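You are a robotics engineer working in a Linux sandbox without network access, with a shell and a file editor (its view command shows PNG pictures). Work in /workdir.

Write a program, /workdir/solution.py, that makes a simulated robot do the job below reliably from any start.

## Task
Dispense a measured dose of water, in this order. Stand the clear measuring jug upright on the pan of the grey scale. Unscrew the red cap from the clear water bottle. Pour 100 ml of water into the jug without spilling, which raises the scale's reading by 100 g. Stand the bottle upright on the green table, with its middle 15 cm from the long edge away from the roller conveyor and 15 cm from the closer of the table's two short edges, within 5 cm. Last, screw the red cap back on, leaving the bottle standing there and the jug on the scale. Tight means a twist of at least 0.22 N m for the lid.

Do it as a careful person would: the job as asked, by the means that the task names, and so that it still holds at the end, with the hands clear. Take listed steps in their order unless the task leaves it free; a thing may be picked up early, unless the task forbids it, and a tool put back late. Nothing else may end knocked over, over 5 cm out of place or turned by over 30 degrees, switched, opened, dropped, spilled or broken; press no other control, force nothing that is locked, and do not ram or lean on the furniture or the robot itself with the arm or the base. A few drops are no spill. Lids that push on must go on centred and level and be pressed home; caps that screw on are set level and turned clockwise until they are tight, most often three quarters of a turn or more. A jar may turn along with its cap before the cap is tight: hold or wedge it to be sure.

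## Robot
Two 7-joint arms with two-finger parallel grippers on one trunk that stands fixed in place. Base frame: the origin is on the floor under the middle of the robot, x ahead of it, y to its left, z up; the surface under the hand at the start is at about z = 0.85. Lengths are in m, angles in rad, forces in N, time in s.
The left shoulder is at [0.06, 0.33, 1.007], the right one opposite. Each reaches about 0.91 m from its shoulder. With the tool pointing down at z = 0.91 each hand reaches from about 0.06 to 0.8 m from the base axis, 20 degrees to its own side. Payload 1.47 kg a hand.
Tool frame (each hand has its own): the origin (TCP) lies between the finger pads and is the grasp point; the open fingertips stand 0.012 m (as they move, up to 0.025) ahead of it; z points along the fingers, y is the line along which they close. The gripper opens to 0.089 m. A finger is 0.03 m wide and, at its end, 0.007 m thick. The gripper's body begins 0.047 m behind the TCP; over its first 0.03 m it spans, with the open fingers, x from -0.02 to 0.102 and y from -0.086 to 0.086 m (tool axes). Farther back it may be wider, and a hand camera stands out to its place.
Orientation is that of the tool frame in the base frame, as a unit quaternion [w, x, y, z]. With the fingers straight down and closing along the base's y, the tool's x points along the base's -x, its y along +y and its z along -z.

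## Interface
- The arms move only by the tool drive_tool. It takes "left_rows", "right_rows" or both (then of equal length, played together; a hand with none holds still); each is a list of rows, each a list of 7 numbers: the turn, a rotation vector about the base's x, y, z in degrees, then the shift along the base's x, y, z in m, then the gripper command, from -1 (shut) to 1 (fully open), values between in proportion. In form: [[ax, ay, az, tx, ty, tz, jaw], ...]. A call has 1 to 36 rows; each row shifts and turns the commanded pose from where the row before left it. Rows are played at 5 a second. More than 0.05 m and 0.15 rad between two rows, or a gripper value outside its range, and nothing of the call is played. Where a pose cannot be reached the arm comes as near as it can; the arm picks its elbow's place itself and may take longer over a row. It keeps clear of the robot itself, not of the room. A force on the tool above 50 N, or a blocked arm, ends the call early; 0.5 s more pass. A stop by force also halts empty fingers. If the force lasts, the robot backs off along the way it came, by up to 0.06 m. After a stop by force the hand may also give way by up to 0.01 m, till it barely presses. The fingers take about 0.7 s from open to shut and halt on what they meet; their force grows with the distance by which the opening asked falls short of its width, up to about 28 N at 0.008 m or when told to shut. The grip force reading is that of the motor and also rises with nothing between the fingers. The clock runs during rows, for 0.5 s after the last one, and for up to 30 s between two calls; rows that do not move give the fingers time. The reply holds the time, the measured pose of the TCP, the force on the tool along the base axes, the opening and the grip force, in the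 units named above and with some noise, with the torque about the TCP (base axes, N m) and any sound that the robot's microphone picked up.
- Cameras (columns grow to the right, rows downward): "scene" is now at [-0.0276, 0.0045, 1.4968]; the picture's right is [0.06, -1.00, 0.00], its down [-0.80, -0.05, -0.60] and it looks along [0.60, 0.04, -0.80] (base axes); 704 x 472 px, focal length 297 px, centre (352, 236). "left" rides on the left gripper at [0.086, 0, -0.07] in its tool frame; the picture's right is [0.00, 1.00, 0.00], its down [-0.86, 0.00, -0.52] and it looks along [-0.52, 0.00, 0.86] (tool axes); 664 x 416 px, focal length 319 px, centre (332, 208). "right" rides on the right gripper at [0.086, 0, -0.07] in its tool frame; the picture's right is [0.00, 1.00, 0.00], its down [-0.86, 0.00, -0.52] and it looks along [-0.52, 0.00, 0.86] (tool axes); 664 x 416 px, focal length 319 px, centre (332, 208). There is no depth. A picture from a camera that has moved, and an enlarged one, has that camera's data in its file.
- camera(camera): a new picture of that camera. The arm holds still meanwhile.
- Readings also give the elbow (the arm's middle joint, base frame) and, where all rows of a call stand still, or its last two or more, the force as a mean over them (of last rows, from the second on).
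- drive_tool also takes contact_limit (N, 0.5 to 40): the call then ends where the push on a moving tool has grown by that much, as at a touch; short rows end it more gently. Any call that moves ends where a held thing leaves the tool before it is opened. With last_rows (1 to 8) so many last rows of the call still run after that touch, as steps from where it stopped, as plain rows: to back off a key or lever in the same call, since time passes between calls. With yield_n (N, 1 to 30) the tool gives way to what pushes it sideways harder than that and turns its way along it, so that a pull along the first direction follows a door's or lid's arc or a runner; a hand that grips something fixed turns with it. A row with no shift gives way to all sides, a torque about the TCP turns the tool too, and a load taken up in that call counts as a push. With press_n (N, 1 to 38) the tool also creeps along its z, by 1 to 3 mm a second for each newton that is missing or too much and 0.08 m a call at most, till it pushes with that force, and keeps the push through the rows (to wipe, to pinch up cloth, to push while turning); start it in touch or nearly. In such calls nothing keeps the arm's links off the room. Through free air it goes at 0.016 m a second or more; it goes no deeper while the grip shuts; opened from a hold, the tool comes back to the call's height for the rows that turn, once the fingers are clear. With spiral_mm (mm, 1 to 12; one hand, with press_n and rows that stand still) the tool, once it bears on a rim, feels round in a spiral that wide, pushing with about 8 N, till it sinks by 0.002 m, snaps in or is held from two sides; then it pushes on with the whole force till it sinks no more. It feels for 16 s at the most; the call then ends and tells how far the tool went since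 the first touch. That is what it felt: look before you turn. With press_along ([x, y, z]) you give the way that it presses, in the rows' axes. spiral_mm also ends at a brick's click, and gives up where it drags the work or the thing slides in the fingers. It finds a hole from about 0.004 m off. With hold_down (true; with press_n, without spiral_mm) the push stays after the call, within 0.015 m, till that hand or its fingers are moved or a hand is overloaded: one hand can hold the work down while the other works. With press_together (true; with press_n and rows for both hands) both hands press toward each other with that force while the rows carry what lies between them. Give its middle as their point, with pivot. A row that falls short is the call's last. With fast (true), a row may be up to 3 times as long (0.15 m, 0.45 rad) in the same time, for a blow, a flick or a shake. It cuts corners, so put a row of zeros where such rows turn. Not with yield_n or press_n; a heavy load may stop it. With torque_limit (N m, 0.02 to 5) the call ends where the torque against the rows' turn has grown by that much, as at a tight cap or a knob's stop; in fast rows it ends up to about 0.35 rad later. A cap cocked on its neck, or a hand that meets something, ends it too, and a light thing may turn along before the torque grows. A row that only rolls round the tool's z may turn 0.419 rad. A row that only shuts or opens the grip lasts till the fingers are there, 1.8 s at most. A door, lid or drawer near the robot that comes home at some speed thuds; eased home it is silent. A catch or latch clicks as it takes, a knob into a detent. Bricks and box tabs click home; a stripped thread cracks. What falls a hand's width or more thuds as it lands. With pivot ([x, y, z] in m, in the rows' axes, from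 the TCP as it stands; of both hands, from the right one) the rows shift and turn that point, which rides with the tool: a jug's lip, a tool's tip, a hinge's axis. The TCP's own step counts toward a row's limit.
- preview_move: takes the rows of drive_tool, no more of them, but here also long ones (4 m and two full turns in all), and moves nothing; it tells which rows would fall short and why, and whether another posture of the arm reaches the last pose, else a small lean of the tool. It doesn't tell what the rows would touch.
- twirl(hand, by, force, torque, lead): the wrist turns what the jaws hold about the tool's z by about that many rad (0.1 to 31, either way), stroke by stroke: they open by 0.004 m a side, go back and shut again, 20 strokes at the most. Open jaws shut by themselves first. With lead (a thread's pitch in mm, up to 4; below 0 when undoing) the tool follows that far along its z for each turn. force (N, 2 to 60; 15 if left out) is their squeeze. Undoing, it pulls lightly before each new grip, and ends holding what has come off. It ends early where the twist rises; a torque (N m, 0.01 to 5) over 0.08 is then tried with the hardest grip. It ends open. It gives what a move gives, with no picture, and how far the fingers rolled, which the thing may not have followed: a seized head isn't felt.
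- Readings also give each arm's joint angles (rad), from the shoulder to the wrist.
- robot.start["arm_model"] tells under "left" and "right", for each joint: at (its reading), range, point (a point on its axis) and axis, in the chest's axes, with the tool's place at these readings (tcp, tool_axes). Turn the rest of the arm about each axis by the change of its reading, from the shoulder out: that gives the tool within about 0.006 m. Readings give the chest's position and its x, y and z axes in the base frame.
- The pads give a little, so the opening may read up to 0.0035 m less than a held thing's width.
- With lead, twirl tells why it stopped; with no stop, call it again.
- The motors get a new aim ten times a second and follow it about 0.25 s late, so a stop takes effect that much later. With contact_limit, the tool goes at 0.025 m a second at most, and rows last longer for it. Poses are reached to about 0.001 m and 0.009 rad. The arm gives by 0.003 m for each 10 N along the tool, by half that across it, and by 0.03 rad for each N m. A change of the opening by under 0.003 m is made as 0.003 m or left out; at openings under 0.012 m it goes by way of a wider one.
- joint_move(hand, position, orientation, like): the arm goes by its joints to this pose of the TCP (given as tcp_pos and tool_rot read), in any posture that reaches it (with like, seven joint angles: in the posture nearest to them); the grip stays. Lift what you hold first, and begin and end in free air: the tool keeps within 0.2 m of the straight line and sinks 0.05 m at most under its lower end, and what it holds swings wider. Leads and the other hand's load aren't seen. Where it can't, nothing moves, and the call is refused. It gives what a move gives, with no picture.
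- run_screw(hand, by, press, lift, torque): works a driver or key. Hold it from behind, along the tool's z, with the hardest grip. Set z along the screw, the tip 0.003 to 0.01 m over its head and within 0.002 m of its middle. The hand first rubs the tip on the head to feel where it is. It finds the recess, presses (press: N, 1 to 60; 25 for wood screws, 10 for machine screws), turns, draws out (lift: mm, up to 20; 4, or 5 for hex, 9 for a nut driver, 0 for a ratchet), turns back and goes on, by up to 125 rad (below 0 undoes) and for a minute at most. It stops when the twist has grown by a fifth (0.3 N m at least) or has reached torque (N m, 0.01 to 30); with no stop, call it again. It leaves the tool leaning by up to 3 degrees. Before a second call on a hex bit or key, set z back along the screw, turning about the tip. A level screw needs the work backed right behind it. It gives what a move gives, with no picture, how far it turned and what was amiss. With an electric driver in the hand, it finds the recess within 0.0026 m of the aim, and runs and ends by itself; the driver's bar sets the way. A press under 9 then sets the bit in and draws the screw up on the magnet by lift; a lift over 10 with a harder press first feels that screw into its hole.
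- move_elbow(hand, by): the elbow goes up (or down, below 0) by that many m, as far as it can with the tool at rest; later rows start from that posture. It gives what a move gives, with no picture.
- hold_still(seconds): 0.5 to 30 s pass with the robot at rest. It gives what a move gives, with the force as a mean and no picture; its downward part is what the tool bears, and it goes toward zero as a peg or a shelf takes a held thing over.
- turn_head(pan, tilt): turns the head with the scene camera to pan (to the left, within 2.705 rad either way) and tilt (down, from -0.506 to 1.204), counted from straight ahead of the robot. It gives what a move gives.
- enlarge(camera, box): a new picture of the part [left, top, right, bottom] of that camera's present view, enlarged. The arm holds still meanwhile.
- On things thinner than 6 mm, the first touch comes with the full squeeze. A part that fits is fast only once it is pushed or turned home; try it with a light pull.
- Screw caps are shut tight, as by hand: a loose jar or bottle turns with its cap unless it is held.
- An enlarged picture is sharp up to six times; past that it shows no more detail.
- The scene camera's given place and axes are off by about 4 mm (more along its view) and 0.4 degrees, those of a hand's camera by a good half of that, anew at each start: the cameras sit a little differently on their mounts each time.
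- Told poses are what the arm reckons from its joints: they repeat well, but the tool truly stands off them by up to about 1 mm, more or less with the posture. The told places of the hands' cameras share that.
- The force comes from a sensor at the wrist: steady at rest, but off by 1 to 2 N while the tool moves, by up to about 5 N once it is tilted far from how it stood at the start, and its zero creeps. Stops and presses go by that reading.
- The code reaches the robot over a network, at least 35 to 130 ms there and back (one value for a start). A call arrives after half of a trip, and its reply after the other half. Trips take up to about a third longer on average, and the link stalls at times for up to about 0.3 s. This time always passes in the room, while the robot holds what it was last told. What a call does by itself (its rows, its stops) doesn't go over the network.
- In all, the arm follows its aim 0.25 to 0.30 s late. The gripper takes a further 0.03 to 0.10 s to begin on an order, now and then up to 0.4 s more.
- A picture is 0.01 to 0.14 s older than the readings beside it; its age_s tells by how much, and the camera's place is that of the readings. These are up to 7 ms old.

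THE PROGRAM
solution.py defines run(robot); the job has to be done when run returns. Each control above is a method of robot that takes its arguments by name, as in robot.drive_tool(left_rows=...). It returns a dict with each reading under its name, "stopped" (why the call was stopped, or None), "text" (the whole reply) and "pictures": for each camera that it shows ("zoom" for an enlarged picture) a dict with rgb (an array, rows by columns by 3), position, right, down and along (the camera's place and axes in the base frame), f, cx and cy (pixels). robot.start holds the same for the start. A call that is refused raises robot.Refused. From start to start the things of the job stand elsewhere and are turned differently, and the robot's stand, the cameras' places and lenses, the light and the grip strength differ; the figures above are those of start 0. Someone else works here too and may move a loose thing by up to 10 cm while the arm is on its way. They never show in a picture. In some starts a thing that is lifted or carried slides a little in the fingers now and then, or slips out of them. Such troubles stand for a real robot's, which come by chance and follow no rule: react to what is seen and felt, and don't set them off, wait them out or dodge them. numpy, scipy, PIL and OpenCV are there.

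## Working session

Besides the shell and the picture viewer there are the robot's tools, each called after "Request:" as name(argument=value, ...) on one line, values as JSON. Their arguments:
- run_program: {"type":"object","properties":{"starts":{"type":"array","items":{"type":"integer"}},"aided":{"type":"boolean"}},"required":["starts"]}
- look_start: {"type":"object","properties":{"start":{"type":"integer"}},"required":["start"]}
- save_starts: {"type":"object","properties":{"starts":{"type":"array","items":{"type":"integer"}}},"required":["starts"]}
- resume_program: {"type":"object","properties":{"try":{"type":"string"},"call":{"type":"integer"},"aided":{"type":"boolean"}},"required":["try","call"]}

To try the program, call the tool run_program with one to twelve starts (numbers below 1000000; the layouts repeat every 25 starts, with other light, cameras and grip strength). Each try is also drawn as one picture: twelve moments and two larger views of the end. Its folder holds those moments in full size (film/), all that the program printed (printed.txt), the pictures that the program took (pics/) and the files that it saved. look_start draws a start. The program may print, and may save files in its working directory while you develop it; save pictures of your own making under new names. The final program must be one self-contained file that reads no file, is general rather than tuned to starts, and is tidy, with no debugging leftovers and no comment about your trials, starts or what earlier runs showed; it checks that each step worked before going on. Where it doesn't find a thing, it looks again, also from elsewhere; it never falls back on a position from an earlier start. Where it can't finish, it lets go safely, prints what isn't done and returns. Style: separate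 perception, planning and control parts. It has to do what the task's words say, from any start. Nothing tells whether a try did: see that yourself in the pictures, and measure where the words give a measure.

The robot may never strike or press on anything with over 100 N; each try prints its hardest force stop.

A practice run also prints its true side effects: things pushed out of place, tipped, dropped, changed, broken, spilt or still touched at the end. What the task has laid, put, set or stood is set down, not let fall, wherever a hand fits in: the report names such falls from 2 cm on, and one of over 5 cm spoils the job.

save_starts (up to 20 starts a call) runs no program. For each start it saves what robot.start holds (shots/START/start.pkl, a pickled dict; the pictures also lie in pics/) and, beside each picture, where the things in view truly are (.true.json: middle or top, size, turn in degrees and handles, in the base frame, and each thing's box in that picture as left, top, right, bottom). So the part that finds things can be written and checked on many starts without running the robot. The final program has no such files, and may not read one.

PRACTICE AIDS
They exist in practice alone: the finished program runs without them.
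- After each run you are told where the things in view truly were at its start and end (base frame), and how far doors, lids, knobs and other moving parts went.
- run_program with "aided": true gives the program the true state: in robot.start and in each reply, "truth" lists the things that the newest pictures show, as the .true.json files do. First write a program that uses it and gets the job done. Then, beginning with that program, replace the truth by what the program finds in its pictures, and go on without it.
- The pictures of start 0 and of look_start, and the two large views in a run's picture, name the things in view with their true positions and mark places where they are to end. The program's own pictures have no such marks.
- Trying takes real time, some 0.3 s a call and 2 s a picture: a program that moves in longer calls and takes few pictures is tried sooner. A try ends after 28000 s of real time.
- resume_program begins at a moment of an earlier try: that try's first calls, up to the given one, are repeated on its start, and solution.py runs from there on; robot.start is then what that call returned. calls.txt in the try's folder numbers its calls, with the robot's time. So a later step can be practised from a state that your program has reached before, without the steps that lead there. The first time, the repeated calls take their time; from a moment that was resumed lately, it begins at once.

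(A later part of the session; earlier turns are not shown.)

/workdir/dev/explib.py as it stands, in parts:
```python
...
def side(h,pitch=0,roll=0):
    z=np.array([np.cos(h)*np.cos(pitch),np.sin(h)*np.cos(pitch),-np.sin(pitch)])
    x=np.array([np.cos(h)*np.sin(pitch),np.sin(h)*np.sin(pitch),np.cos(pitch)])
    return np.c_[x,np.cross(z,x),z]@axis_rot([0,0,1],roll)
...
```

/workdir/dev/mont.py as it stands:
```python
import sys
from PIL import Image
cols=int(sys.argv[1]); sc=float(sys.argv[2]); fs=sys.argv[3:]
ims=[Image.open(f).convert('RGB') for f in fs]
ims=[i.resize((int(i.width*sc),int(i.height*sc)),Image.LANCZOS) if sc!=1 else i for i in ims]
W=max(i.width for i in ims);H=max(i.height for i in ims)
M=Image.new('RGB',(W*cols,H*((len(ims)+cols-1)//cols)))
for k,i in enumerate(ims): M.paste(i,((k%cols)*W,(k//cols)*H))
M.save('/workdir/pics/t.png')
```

Request:
run_program(starts=[0,1,3,4,7,9,10,13,14,15,18,23], aided=true)

```text
start 0: the program ran to its end; ended at 11 s after 11 calls; force stops 0; side effects: none; picture: runs/011_start0/film.png
truly, at the start (base frame, m): measuring jug middle [0.284, 0.101, 0.922], turned 89.0 degrees; kitchen scale pan top [0.6, -0.048, 0.868], turned 180.0 degrees; deionised water bottle middle [0.43, -0.115, 0.971], turned 109.0 degrees; deburring table top [0.4, 0.08, 0.85], turned -180.0 degrees; lid middle [0.43, -0.115, 1.085], turned 109.0 degrees; kitchen scale tare button middle [0.545, 0.056, 0.869], slid to -0.0 (shut 0.0, open 0.002); silver tube sample middle [0.441, 0.348, 0.87], turned -83.0 degrees
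truly, at the end (base frame, m): measuring jug middle [0.284, 0.101, 0.922], turned 89.0 degrees; kitchen scale pan top [0.6, -0.048, 0.868], turned 180.0 degrees; deionised water bottle middle [0.43, -0.115, 0.971], turned 109.0 degrees; deburring table top [0.4, 0.08, 0.85], turned -180.0 degrees; lid middle [0.43, -0.115, 1.085], turned 109.0 degrees; silver tube sample middle [0.441, 0.348, 0.87], turned -83.0 degrees; silver tube sample middle [0.48, 0.443, 0.87], turned -92.0 degrees
truly, parts that move: kitchen scale tare button slides from 0 (shut) to 2 (open) mm: -0 at the start, -0 to -0 on the way, -0 at the end
ik True [-0.4739 -0.4823 -0.0319  1.5761 -0.0167  2.0475  1.0609] J6 [0.2137 0.423  1.5168]
left 4.8 [0.2798, 0.4602, 1.2704] [-0.466, -0.483, -0.038, 1.576, -0.016, 2.047, 1.059] F [-0.1, -0.2, 0.1] T [0.03, -0.02, -0.01] w 0.0888 0.1 None
ik True [-0.474  -0.4822 -0.0316  1.576  -0.0166  2.0475  1.0613] J6 [ 0.2137 -0.4229  1.5169]
right 9.5 [0.2798, -0.4598, 1.2704] [-0.468, -0.487, -0.035, 1.581, -0.019, 2.044, 1.063] F [0.3, 0.2, 0.0] T [-0.03, 0.04, 0.0] w 0.0888 0.1 None

start 1: the program ran to its end; ended at 12 s after 11 calls; force stops 0; side effects: none; picture: runs/011_start1/film.png
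truly, at the start (base frame, m): measuring jug middle [0.405, 0.214, 0.922], turned -88.0 degrees; kitchen scale pan top [0.65, 0.052, 0.868], turned 180.0 degrees; deionised water bottle middle [0.386, -0.193, 0.971], turned 4.0 degrees; deburring table top [0.45, 0.18, 0.85], turned -180.0 degrees; lid middle [0.386, -0.193, 1.085], turned 4.0 degrees; kitchen scale tare button middle [0.595, 0.156, 0.869], slid to -0.0 (shut 0.0, open 0.002); kitchen scale middle [0.65, 0.07, 0.859], turned 180.0 degrees
truly, at the end (base frame, m): measuring jug middle [0.405, 0.214, 0.922], turned -88.0 degrees; kitchen scale pan top [0.65, 0.052, 0.868], turned 180.0 degrees; deionised water bottle middle [0.386, -0.193, 0.971], turned 4.0 degrees; deburring table top [0.45, 0.18, 0.85], turned -180.0 degrees; lid middle [0.386, -0.193, 1.085], turned 4.0 degrees
truly, parts that move: kitchen scale tare button slides from 0 (shut) to 2 (open) mm: -0 at the start, -0 to -0 on the way, -0 at the end
ik True [-0.4741 -0.4827 -0.032   1.5766 -0.0168  2.0473  1.0607] J6 [0.2136 0.4229 1.5168]
left 4.8 [0.2802, 0.4602, 1.2697] [-0.443, -0.483, -0.049, 1.578, -0.024, 2.046, 1.073] F [-0.3, 0.3, 0.0] T [-0.05, -0.05, 0.0] w 0.0889 0.1 None
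ik True [-0.4742 -0.4833 -0.0317  1.5774 -0.0166  2.0473  1.0611] J6 [ 0.2136 -0.4229  1.5168]
right 9.5 [0.2797, -0.4602, 1.2699] [-0.469, -0.485, -0.037, 1.58, -0.016, 2.046, 1.059] F [0.0, 0.0, 0.1] T [-0.01, 0.0, 0.01] w 0.0889 0.1 None

start 3: the program ran to its end; ended at 12 s after 11 calls; force stops 0; side effects: none; picture: runs/011_start3/film.png
truly, at the start (base frame, m): measuring jug middle [0.497, 0.176, 0.898], turned 137.0 degrees; kitchen scale pan top [0.65, 0.002, 0.868], turned 180.0 degrees; deionised water bottle middle [0.441, -0.013, 0.971], turned -136.0 degrees; deburring table top [0.45, 0.13, 0.85], turned 180.0 degrees; lid middle [0.441, -0.013, 1.085], turned -136.0 degrees
truly, at the end (base frame, m): measuring jug middle [0.497, 0.176, 0.898], turned 137.0 degrees; deionised water bottle middle [0.441, -0.013, 0.971], turned -136.0 degrees; deburring table top [0.45, 0.13, 0.85], turned 180.0 degrees
ik True [-0.474  -0.4822 -0.0318  1.5764 -0.0166  2.0472  1.061 ] J6 [0.2137 0.423  1.5169]
left 4.7 [0.2798, 0.4604, 1.2698] [-0.471, -0.485, -0.035, 1.58, -0.016, 2.044, 1.063] F [0.0, 0.1, -0.1] T [-0.01, 0.0, 0.0] w 0.0888 0.0 None
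ik True [-0.474  -0.4828 -0.0318  1.577  -0.0166  2.0471  1.0609] J6 [ 0.2136 -0.423   1.5168]
right 9.4 [0.2797, -0.4602, 1.2697] [-0.501, -0.48, -0.017, 1.576, -0.01, 2.049, 1.054] F [0.0, -0.2, -0.3] T [0.04, 0.02, -0.01] w 0.0888 0.1 None

start 4: the program ran to its end; ended at 12 s after 11 calls; force stops 0; side effects: none; picture: runs/011_start4/film.png
truly, at the start (base frame, m): measuring jug middle [0.423, 0.158, 0.922], turned -60.0 degrees; kitchen scale pan top [0.7, 0.002, 0.868], turned 180.0 degrees; deionised water bottle middle [0.491, -0.1, 0.971], turned 99.0 degrees; deburring table top [0.5, 0.13, 0.85], turned 180.0 degrees; lid middle [0.491, -0.1, 1.085], turned 99.0 degrees
truly, at the end (base frame, m): measuring jug middle [0.423, 0.158, 0.922], turned -60.0 degrees; kitchen scale pan top [0.7, 0.002, 0.868], turned 180.0 degrees; deionised water bottle middle [0.491, -0.1, 0.971], turned 99.0 degrees; deburring table top [0.5, 0.13, 0.85], turned 180.0 degrees
ik True [-0.4739 -0.4831 -0.0313  1.5773 -0.0164  2.0472  1.0615] J6 [0.2136 0.4228 1.5167]
left 4.6 [0.2795, 0.4599, 1.2699] [-0.497, -0.482, -0.021, 1.576, -0.009, 2.049, 1.051] F [0.1, 0.0, 0.2] T [-0.01, 0.02, 0.0] w 0.0889 0.0 None
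ik True [-0.474  -0.4822 -0.0322  1.5767 -0.0169  2.0468  1.0605] J6 [ 0.2137 -0.423   1.5167]
right 9.3 [0.2802, -0.4598, 1.27] [-0.452, -0.478, -0.044, 1.573, -0.023, 2.053, 1.07] F [-0.1, 0.1, 0.0] T [0.0, -0.02, -0.01] w 0.0889 0.1 None

start 7: the program ran to its end; ended at 11 s after 11 calls; force stops 0; side effects: none; picture: runs/011_start7/film.png
truly, at the start (base frame, m): measuring jug middle [0.582, 0.245, 0.922], turned -95.0 degrees; kitchen scale pan top [0.65, 0.002, 0.868], turned 180.0 degrees; deionised water bottle middle [0.474, -0.086, 0.971], turned 178.0 degrees; deburring table top [0.45, 0.13, 0.85], turned 180.0 degrees; lid middle [0.474, -0.086, 1.085], turned 178.0 degrees
truly, at the end (base frame, m): measuring jug middle [0.582, 0.245, 0.922], turned -95.0 degrees; kitchen scale pan top [0.65, 0.002, 0.868], turned 180.0 degrees; deionised water bottle middle [0.474, -0.086, 0.971], turned 178.0 degrees; deburring table top [0.45, 0.13, 0.85], turned 180.0 degrees
ik True [-0.474  -0.4822 -0.0318  1.5757 -0.0166  2.0479  1.061 ] J6 [0.2136 0.4228 1.5168]
left 4.8 [0.2803, 0.4596, 1.2702] [-0.471, -0.485, -0.031, 1.58, -0.017, 2.044, 1.066] F [0.2, -0.1, -0.2] T [0.03, 0.02, 0.0] w 0.0888 0.1 None
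ik True [-0.474  -0.4824 -0.0317  1.5759 -0.0165  2.0478  1.0611] J6 [ 0.2135 -0.4229  1.5168]
right 9.4 [0.2798, -0.46, 1.2698] [-0.457, -0.482, -0.038, 1.576, -0.023, 2.049, 1.068] F [0.2, 0.2, -0.2] T [-0.04, 0.02, -0.01] w 0.0888 0.1 None

start 9: the program ran to its end; ended at 11 s after 11 calls; force stops 0; side effects: none; picture: runs/011_start9/film.png
truly, at the start (base frame, m): measuring jug middle [0.414, 0.249, 0.922], turned -140.0 degrees; kitchen scale pan top [0.65, 0.002, 0.868], turned 180.0 degrees; deionised water bottle middle [0.452, 0.013, 0.971], turned 45.0 degrees; deburring table top [0.45, 0.13, 0.85], turned -180.0 degrees; lid middle [0.452, 0.013, 1.085], turned 45.0 degrees
truly, at the end (base frame, m): measuring jug middle [0.414, 0.249, 0.922], turned -140.0 degrees; deionised water bottle middle [0.452, 0.013, 0.971], turned 45.0 degrees; deburring table top [0.45, 0.13, 0.85], turned -180.0 degrees
ik True [-0.474  -0.4828 -0.0319  1.5771 -0.0166  2.0471  1.061 ] J6 [0.2136 0.423  1.5168]
left 4.7 [0.2803, 0.46, 1.2699] [-0.457, -0.483, -0.044, 1.578, -0.017, 2.046, 1.066] F [-0.5, -0.2, 0.2] T [0.04, -0.07, 0.0] w 0.0887 0.1 None
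ik True [-0.4739 -0.4824 -0.0316  1.5767 -0.0164  2.047   1.0613] J6 [ 0.2137 -0.4229  1.5168]
right 9.3 [0.2795, -0.4599, 1.27] [-0.487, -0.485, -0.026, 1.58, -0.012, 2.046, 1.058] F [0.1, -0.2, -0.2] T [0.03, 0.02, -0.01] w 0.0887 0.1 None

start 10: the program ran to its end; ended at 11 s after 11 calls; force stops 0; side effects: none; picture: runs/011_start10/film.png
truly, at the start (base frame, m): measuring jug middle [0.523, 0.226, 0.922], turned 4.0 degrees; kitchen scale pan top [0.7, -0.048, 0.868], turned 180.0 degrees; deionised water bottle middle [0.494, -0.309, 0.971], turned -81.0 degrees; deburring table top [0.5, 0.08, 0.85], turned 180.0 degrees; lid middle [0.494, -0.309, 1.085], turned -81.0 degrees
truly, at the end (base frame, m): measuring jug middle [0.523, 0.226, 0.922], turned 4.0 degrees; kitchen scale pan top [0.7, -0.048, 0.868], turned 180.0 degrees; deionised water bottle middle [0.494, -0.309, 0.971], turned -81.0 degrees; deburring table top [0.5, 0.08, 0.85], turned 180.0 degrees; lid middle [0.494, -0.309, 1.085], turned -81.0 degrees
ik True [-0.474  -0.4826 -0.0318  1.5768 -0.0166  2.0471  1.061 ] J6 [0.2136 0.423  1.5167]
left 4.6 [0.2803, 0.4601, 1.2704] [-0.476, -0.482, -0.031, 1.574, -0.016, 2.047, 1.063] F [-0.1, 0.1, 0.1] T [-0.01, -0.01, -0.01] w 0.0888 0.1 None
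ik True [-0.474  -0.4825 -0.0318  1.5769 -0.0166  2.0471  1.0609] J6 [ 0.2137 -0.4229  1.5168]
right 9.3 [0.28, -0.4599, 1.2699] [-0.464, -0.483, -0.038, 1.578, -0.014, 2.046, 1.063] F [0.1, 0.0, 0.4] T [0.0, 0.02, 0.0] w 0.0888 0.1 None

start 13: the program ran to its end; ended at 11 s after 11 calls; force stops 0; side effects: none; picture: runs/011_start13/film.png
truly, at the start (base frame, m): measuring jug middle [0.455, 0.203, 0.922], turned -176.0 degrees; kitchen scale pan top [0.65, 0.052, 0.868], turned 180.0 degrees; deionised water bottle middle [0.395, -0.02, 0.971], turned -77.0 degrees; deburring table top [0.45, 0.18, 0.85], turned 180.0 degrees; lid middle [0.395, -0.02, 1.085], turned -77.0 degrees
truly, at the end (base frame, m): measuring jug middle [0.455, 0.203, 0.922], turned -176.0 degrees; kitchen scale pan top [0.65, 0.052, 0.868], turned 180.0 degrees; deionised water bottle middle [0.395, -0.02, 0.971], turned -77.0 degrees; deburring table top [0.45, 0.18, 0.85], turned 180.0 degrees
ik True [-0.474  -0.4827 -0.0316  1.5766 -0.0165  2.0474  1.0613] J6 [0.2137 0.4229 1.5168]
left 4.7 [0.2796, 0.46, 1.2698] [-0.503, -0.483, -0.019, 1.578, -0.005, 2.047, 1.049] F [-0.1, 0.2, 0.2] T [-0.03, -0.01, 0.0] w 0.0888 0.0 None
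ik True [-0.4739 -0.4827 -0.0316  1.5764 -0.0164  2.0476  1.0613] J6 [ 0.2137 -0.4228  1.5169]
right 9.4 [0.2804, -0.4599, 1.2695] [-0.445, -0.482, -0.045, 1.576, -0.026, 2.049, 1.075] F [0.0, 0.3, 0.0] T [-0.04, 0.0, 0.0] w 0.0888 0.1 None

start 14: the program ran to its end; ended at 11 s after 11 calls; force stops 0; side effects: none; picture: runs/011_start14/film.png
truly, at the start (base frame, m): measuring jug middle [0.496, 0.166, 0.922], turned 48.0 degrees; kitchen scale pan top [0.7, 0.052, 0.868], turned 180.0 degrees; deionised water bottle middle [0.454, -0.219, 0.971], turned -18.0 degrees; deburring table top [0.5, 0.18, 0.85], turned 180.0 degrees; lid middle [0.454, -0.219, 1.085], turned -18.0 degrees
truly, at the end (base frame, m): measuring jug middle [0.496, 0.166, 0.922], turned 48.0 degrees; kitchen scale pan top [0.7, 0.052, 0.868], turned 180.0 degrees; deionised water bottle middle [0.454, -0.219, 0.971], turned -18.0 degrees; deburring table top [0.5, 0.18, 0.85], turned 180.0 degrees; lid middle [0.454, -0.219, 1.085], turned -18.0 degrees
ik True [-0.4739 -0.4824 -0.0316  1.5768 -0.0166  2.0471  1.0612] J6 [0.2136 0.4229 1.5168]
left 4.7 [0.2799, 0.4599, 1.27] [-0.497, -0.482, -0.019, 1.576, -0.009, 2.047, 1.049] F [-0.1, 0.2, 0.0] T [-0.03, -0.01, 0.01] w 0.0887 0.0 None
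ik True [-0.4739 -0.4822 -0.0315  1.5763 -0.0165  2.0472  1.0615] J6 [ 0.2138 -0.423   1.5169]
right 9.3 [0.2799, -0.4598, 1.2696] [-0.447, -0.485, -0.045, 1.58, -0.023, 2.046, 1.072] F [0.1, 0.2, 0.1] T [-0.01, 0.02, -0.01] w 0.0887 0.1 None

start 15: the program ran to its end; ended at 11 s after 11 calls; force stops 0; side effects: none; picture: runs/011_start15/film.png
truly, at the start (base frame, m): measuring jug middle [0.492, 0.174, 0.922], turned 13.0 degrees; kitchen scale pan top [0.6, -0.048, 0.868], turned 180.0 degrees; deionised water bottle middle [0.344, -0.045, 0.971], turned 95.0 degrees; deburring table top [0.4, 0.08, 0.85], turned 180.0 degrees; lid middle [0.344, -0.045, 1.085], turned 95.0 degrees; silver tube sample middle [0.441, 0.348, 0.87], turned -83.0 degrees; kitchen scale tare button middle [0.545, 0.056, 0.869], slid to -0.0 (shut 0.0, open 0.002)
truly, at the end (base frame, m): measuring jug middle [0.492, 0.174, 0.922], turned 13.0 degrees; kitchen scale pan top [0.6, -0.048, 0.868], turned 180.0 degrees; deionised water bottle middle [0.344, -0.045, 0.971], turned 95.0 degrees; deburring table top [0.4, 0.08, 0.85], turned 180.0 degrees; silver tube sample middle [0.441, 0.348, 0.87], turned -83.0 degrees; silver tube sample middle [0.48, 0.443, 0.87], turned -92.0 degrees
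truly, parts that move: kitchen scale tare button slides from 0 (shut) to 2 (open) mm: -0 at the start, -0 to -0 on the way, -0 at the end
ik True [-0.474  -0.4832 -0.0319  1.5771 -0.0168  2.0474  1.0608] J6 [0.2135 0.4229 1.5168]
left 4.7 [0.2795, 0.4603, 1.27] [-0.442, -0.487, -0.049, 1.58, -0.028, 2.046, 1.079] F [0.1, 0.2, 0.3] T [-0.02, 0.02, 0.01] w 0.0888 0.0 None
ik True [-0.474  -0.4829 -0.0317  1.5771 -0.0165  2.0473  1.0612] J6 [ 0.2136 -0.4229  1.5167]
right 9.3 [0.2798, -0.4602, 1.2703] [-0.456, -0.482, -0.04, 1.573, -0.024, 2.051, 1.072] F [0.2, 0.0, 0.0] T [-0.01, 0.05, 0.0] w 0.0888 0.0 None

start 18: the program ran to its end; ended at 10 s after 11 calls; force stops 0; side effects: none; picture: runs/011_start18/film.png
truly, at the start (base frame, m): measuring jug middle [0.384, 0.249, 0.922], turned -168.0 degrees; kitchen scale pan top [0.65, 0.002, 0.868], turned 180.0 degrees; deionised water bottle middle [0.432, -0.128, 0.971], turned -162.0 degrees; deburring table top [0.45, 0.13, 0.85], turned -180.0 degrees; lid middle [0.432, -0.128, 1.085], turned -162.0 degrees
truly, at the end (base frame, m): measuring jug middle [0.384, 0.249, 0.922], turned -168.0 degrees; kitchen scale pan top [0.65, 0.002, 0.868], turned 180.0 degrees; deionised water bottle middle [0.432, -0.128, 0.971], turned -162.0 degrees; deburring table top [0.45, 0.13, 0.85], turned -180.0 degrees; lid middle [0.432, -0.128, 1.085], turned -162.0 degrees
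ik True [-0.4741 -0.4835 -0.0318  1.5778 -0.0167  2.047   1.0608] J6 [0.2136 0.4229 1.5168]
left 5.1 [0.2797, 0.4603, 1.2702] [-0.478, -0.485, -0.031, 1.578, -0.016, 2.046, 1.059] F [-0.1, 0.3, 0.6] T [-0.05, -0.02, 0.0] w 0.0889 0.1 None
ik True [-0.4741 -0.4832 -0.0318  1.5777 -0.0165  2.0468  1.0609] J6 [ 0.2136 -0.4229  1.5168]
right 7.7 [0.2799, -0.4603, 1.2696] [-0.497, -0.485, -0.023, 1.58, -0.007, 2.044, 1.049] F [0.0, -0.3, 0.1] T [0.05, 0.0, 0.0] w 0.0889 0.1 None

start 23: the program ran to its end; ended at 11 s after 11 calls; force stops 0; side effects: none; picture: runs/011_start23/film.png
truly, at the start (base frame, m): measuring jug middle [0.39, 0.076, 0.922], turned 147.0 degrees; kitchen scale pan top [0.6, -0.048, 0.868], turned 180.0 degrees; deionised water bottle middle [0.458, -0.1, 0.971], turned -78.0 degrees; deburring table top [0.4, 0.08, 0.85], turned 180.0 degrees; lid middle [0.458, -0.1, 1.085], turned -78.0 degrees
truly, at the end (base frame, m): measuring jug middle [0.39, 0.076, 0.922], turned 147.0 degrees; kitchen scale pan top [0.6, -0.048, 0.868], turned 180.0 degrees; deionised water bottle middle [0.458, -0.1, 0.971], turned -78.0 degrees; deburring table top [0.4, 0.08, 0.85], turned 180.0 degrees; lid middle [0.458, -0.1, 1.085], turned -78.0 degrees; silver tube sample middle [0.441, 0.348, 0.87], turned -83.0 degrees; silver tube sample middle [0.48, 0.443, 0.87], turned -92.0 degrees
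ik True [-0.474  -0.4827 -0.032   1.577  -0.0167  2.0471  1.0608] J6 [0.2136 0.423  1.5168]
left 4.7 [0.2798, 0.4602, 1.27] [-0.478, -0.483, -0.03, 1.578, -0.017, 2.046, 1.059] F [0.0, 0.0, 0.2] T [0.01, 0.0, 0.0] w 0.0888 0.0 None
ik True [-0.474  -0.4824 -0.0315  1.5767 -0.0166  2.0472  1.0614] J6 [ 0.2137 -0.4229  1.5168]
right 9.4 [0.2799, -0.4597, 1.2699] [-0.469, -0.485, -0.035, 1.578, -0.017, 2.046, 1.061] F [0.0, -0.1, 0.0] T [0.01, 0.01, 0.01] w 0.0888 0.2 None
```

```bash
ls /workdir/runs
```

```text
004_start3
005_start2
006_start2
007_start2
008_start2
009_start2
010_start2
011_start0
011_start1
011_start10
011_start13
011_start14
011_start15
011_start18
011_start23
011_start3
011_start4
011_start7
011_start9
```

```bash
cd /workdir
python3 dev/mont.py 4 0.7 $(for s in 3 7 14 18; do ls runs/011_start$s/pics/*zoom.png | head -3; ls runs/011_start$s/pics/*scene.png | tail -1; done)
```

```text
(no output)
```

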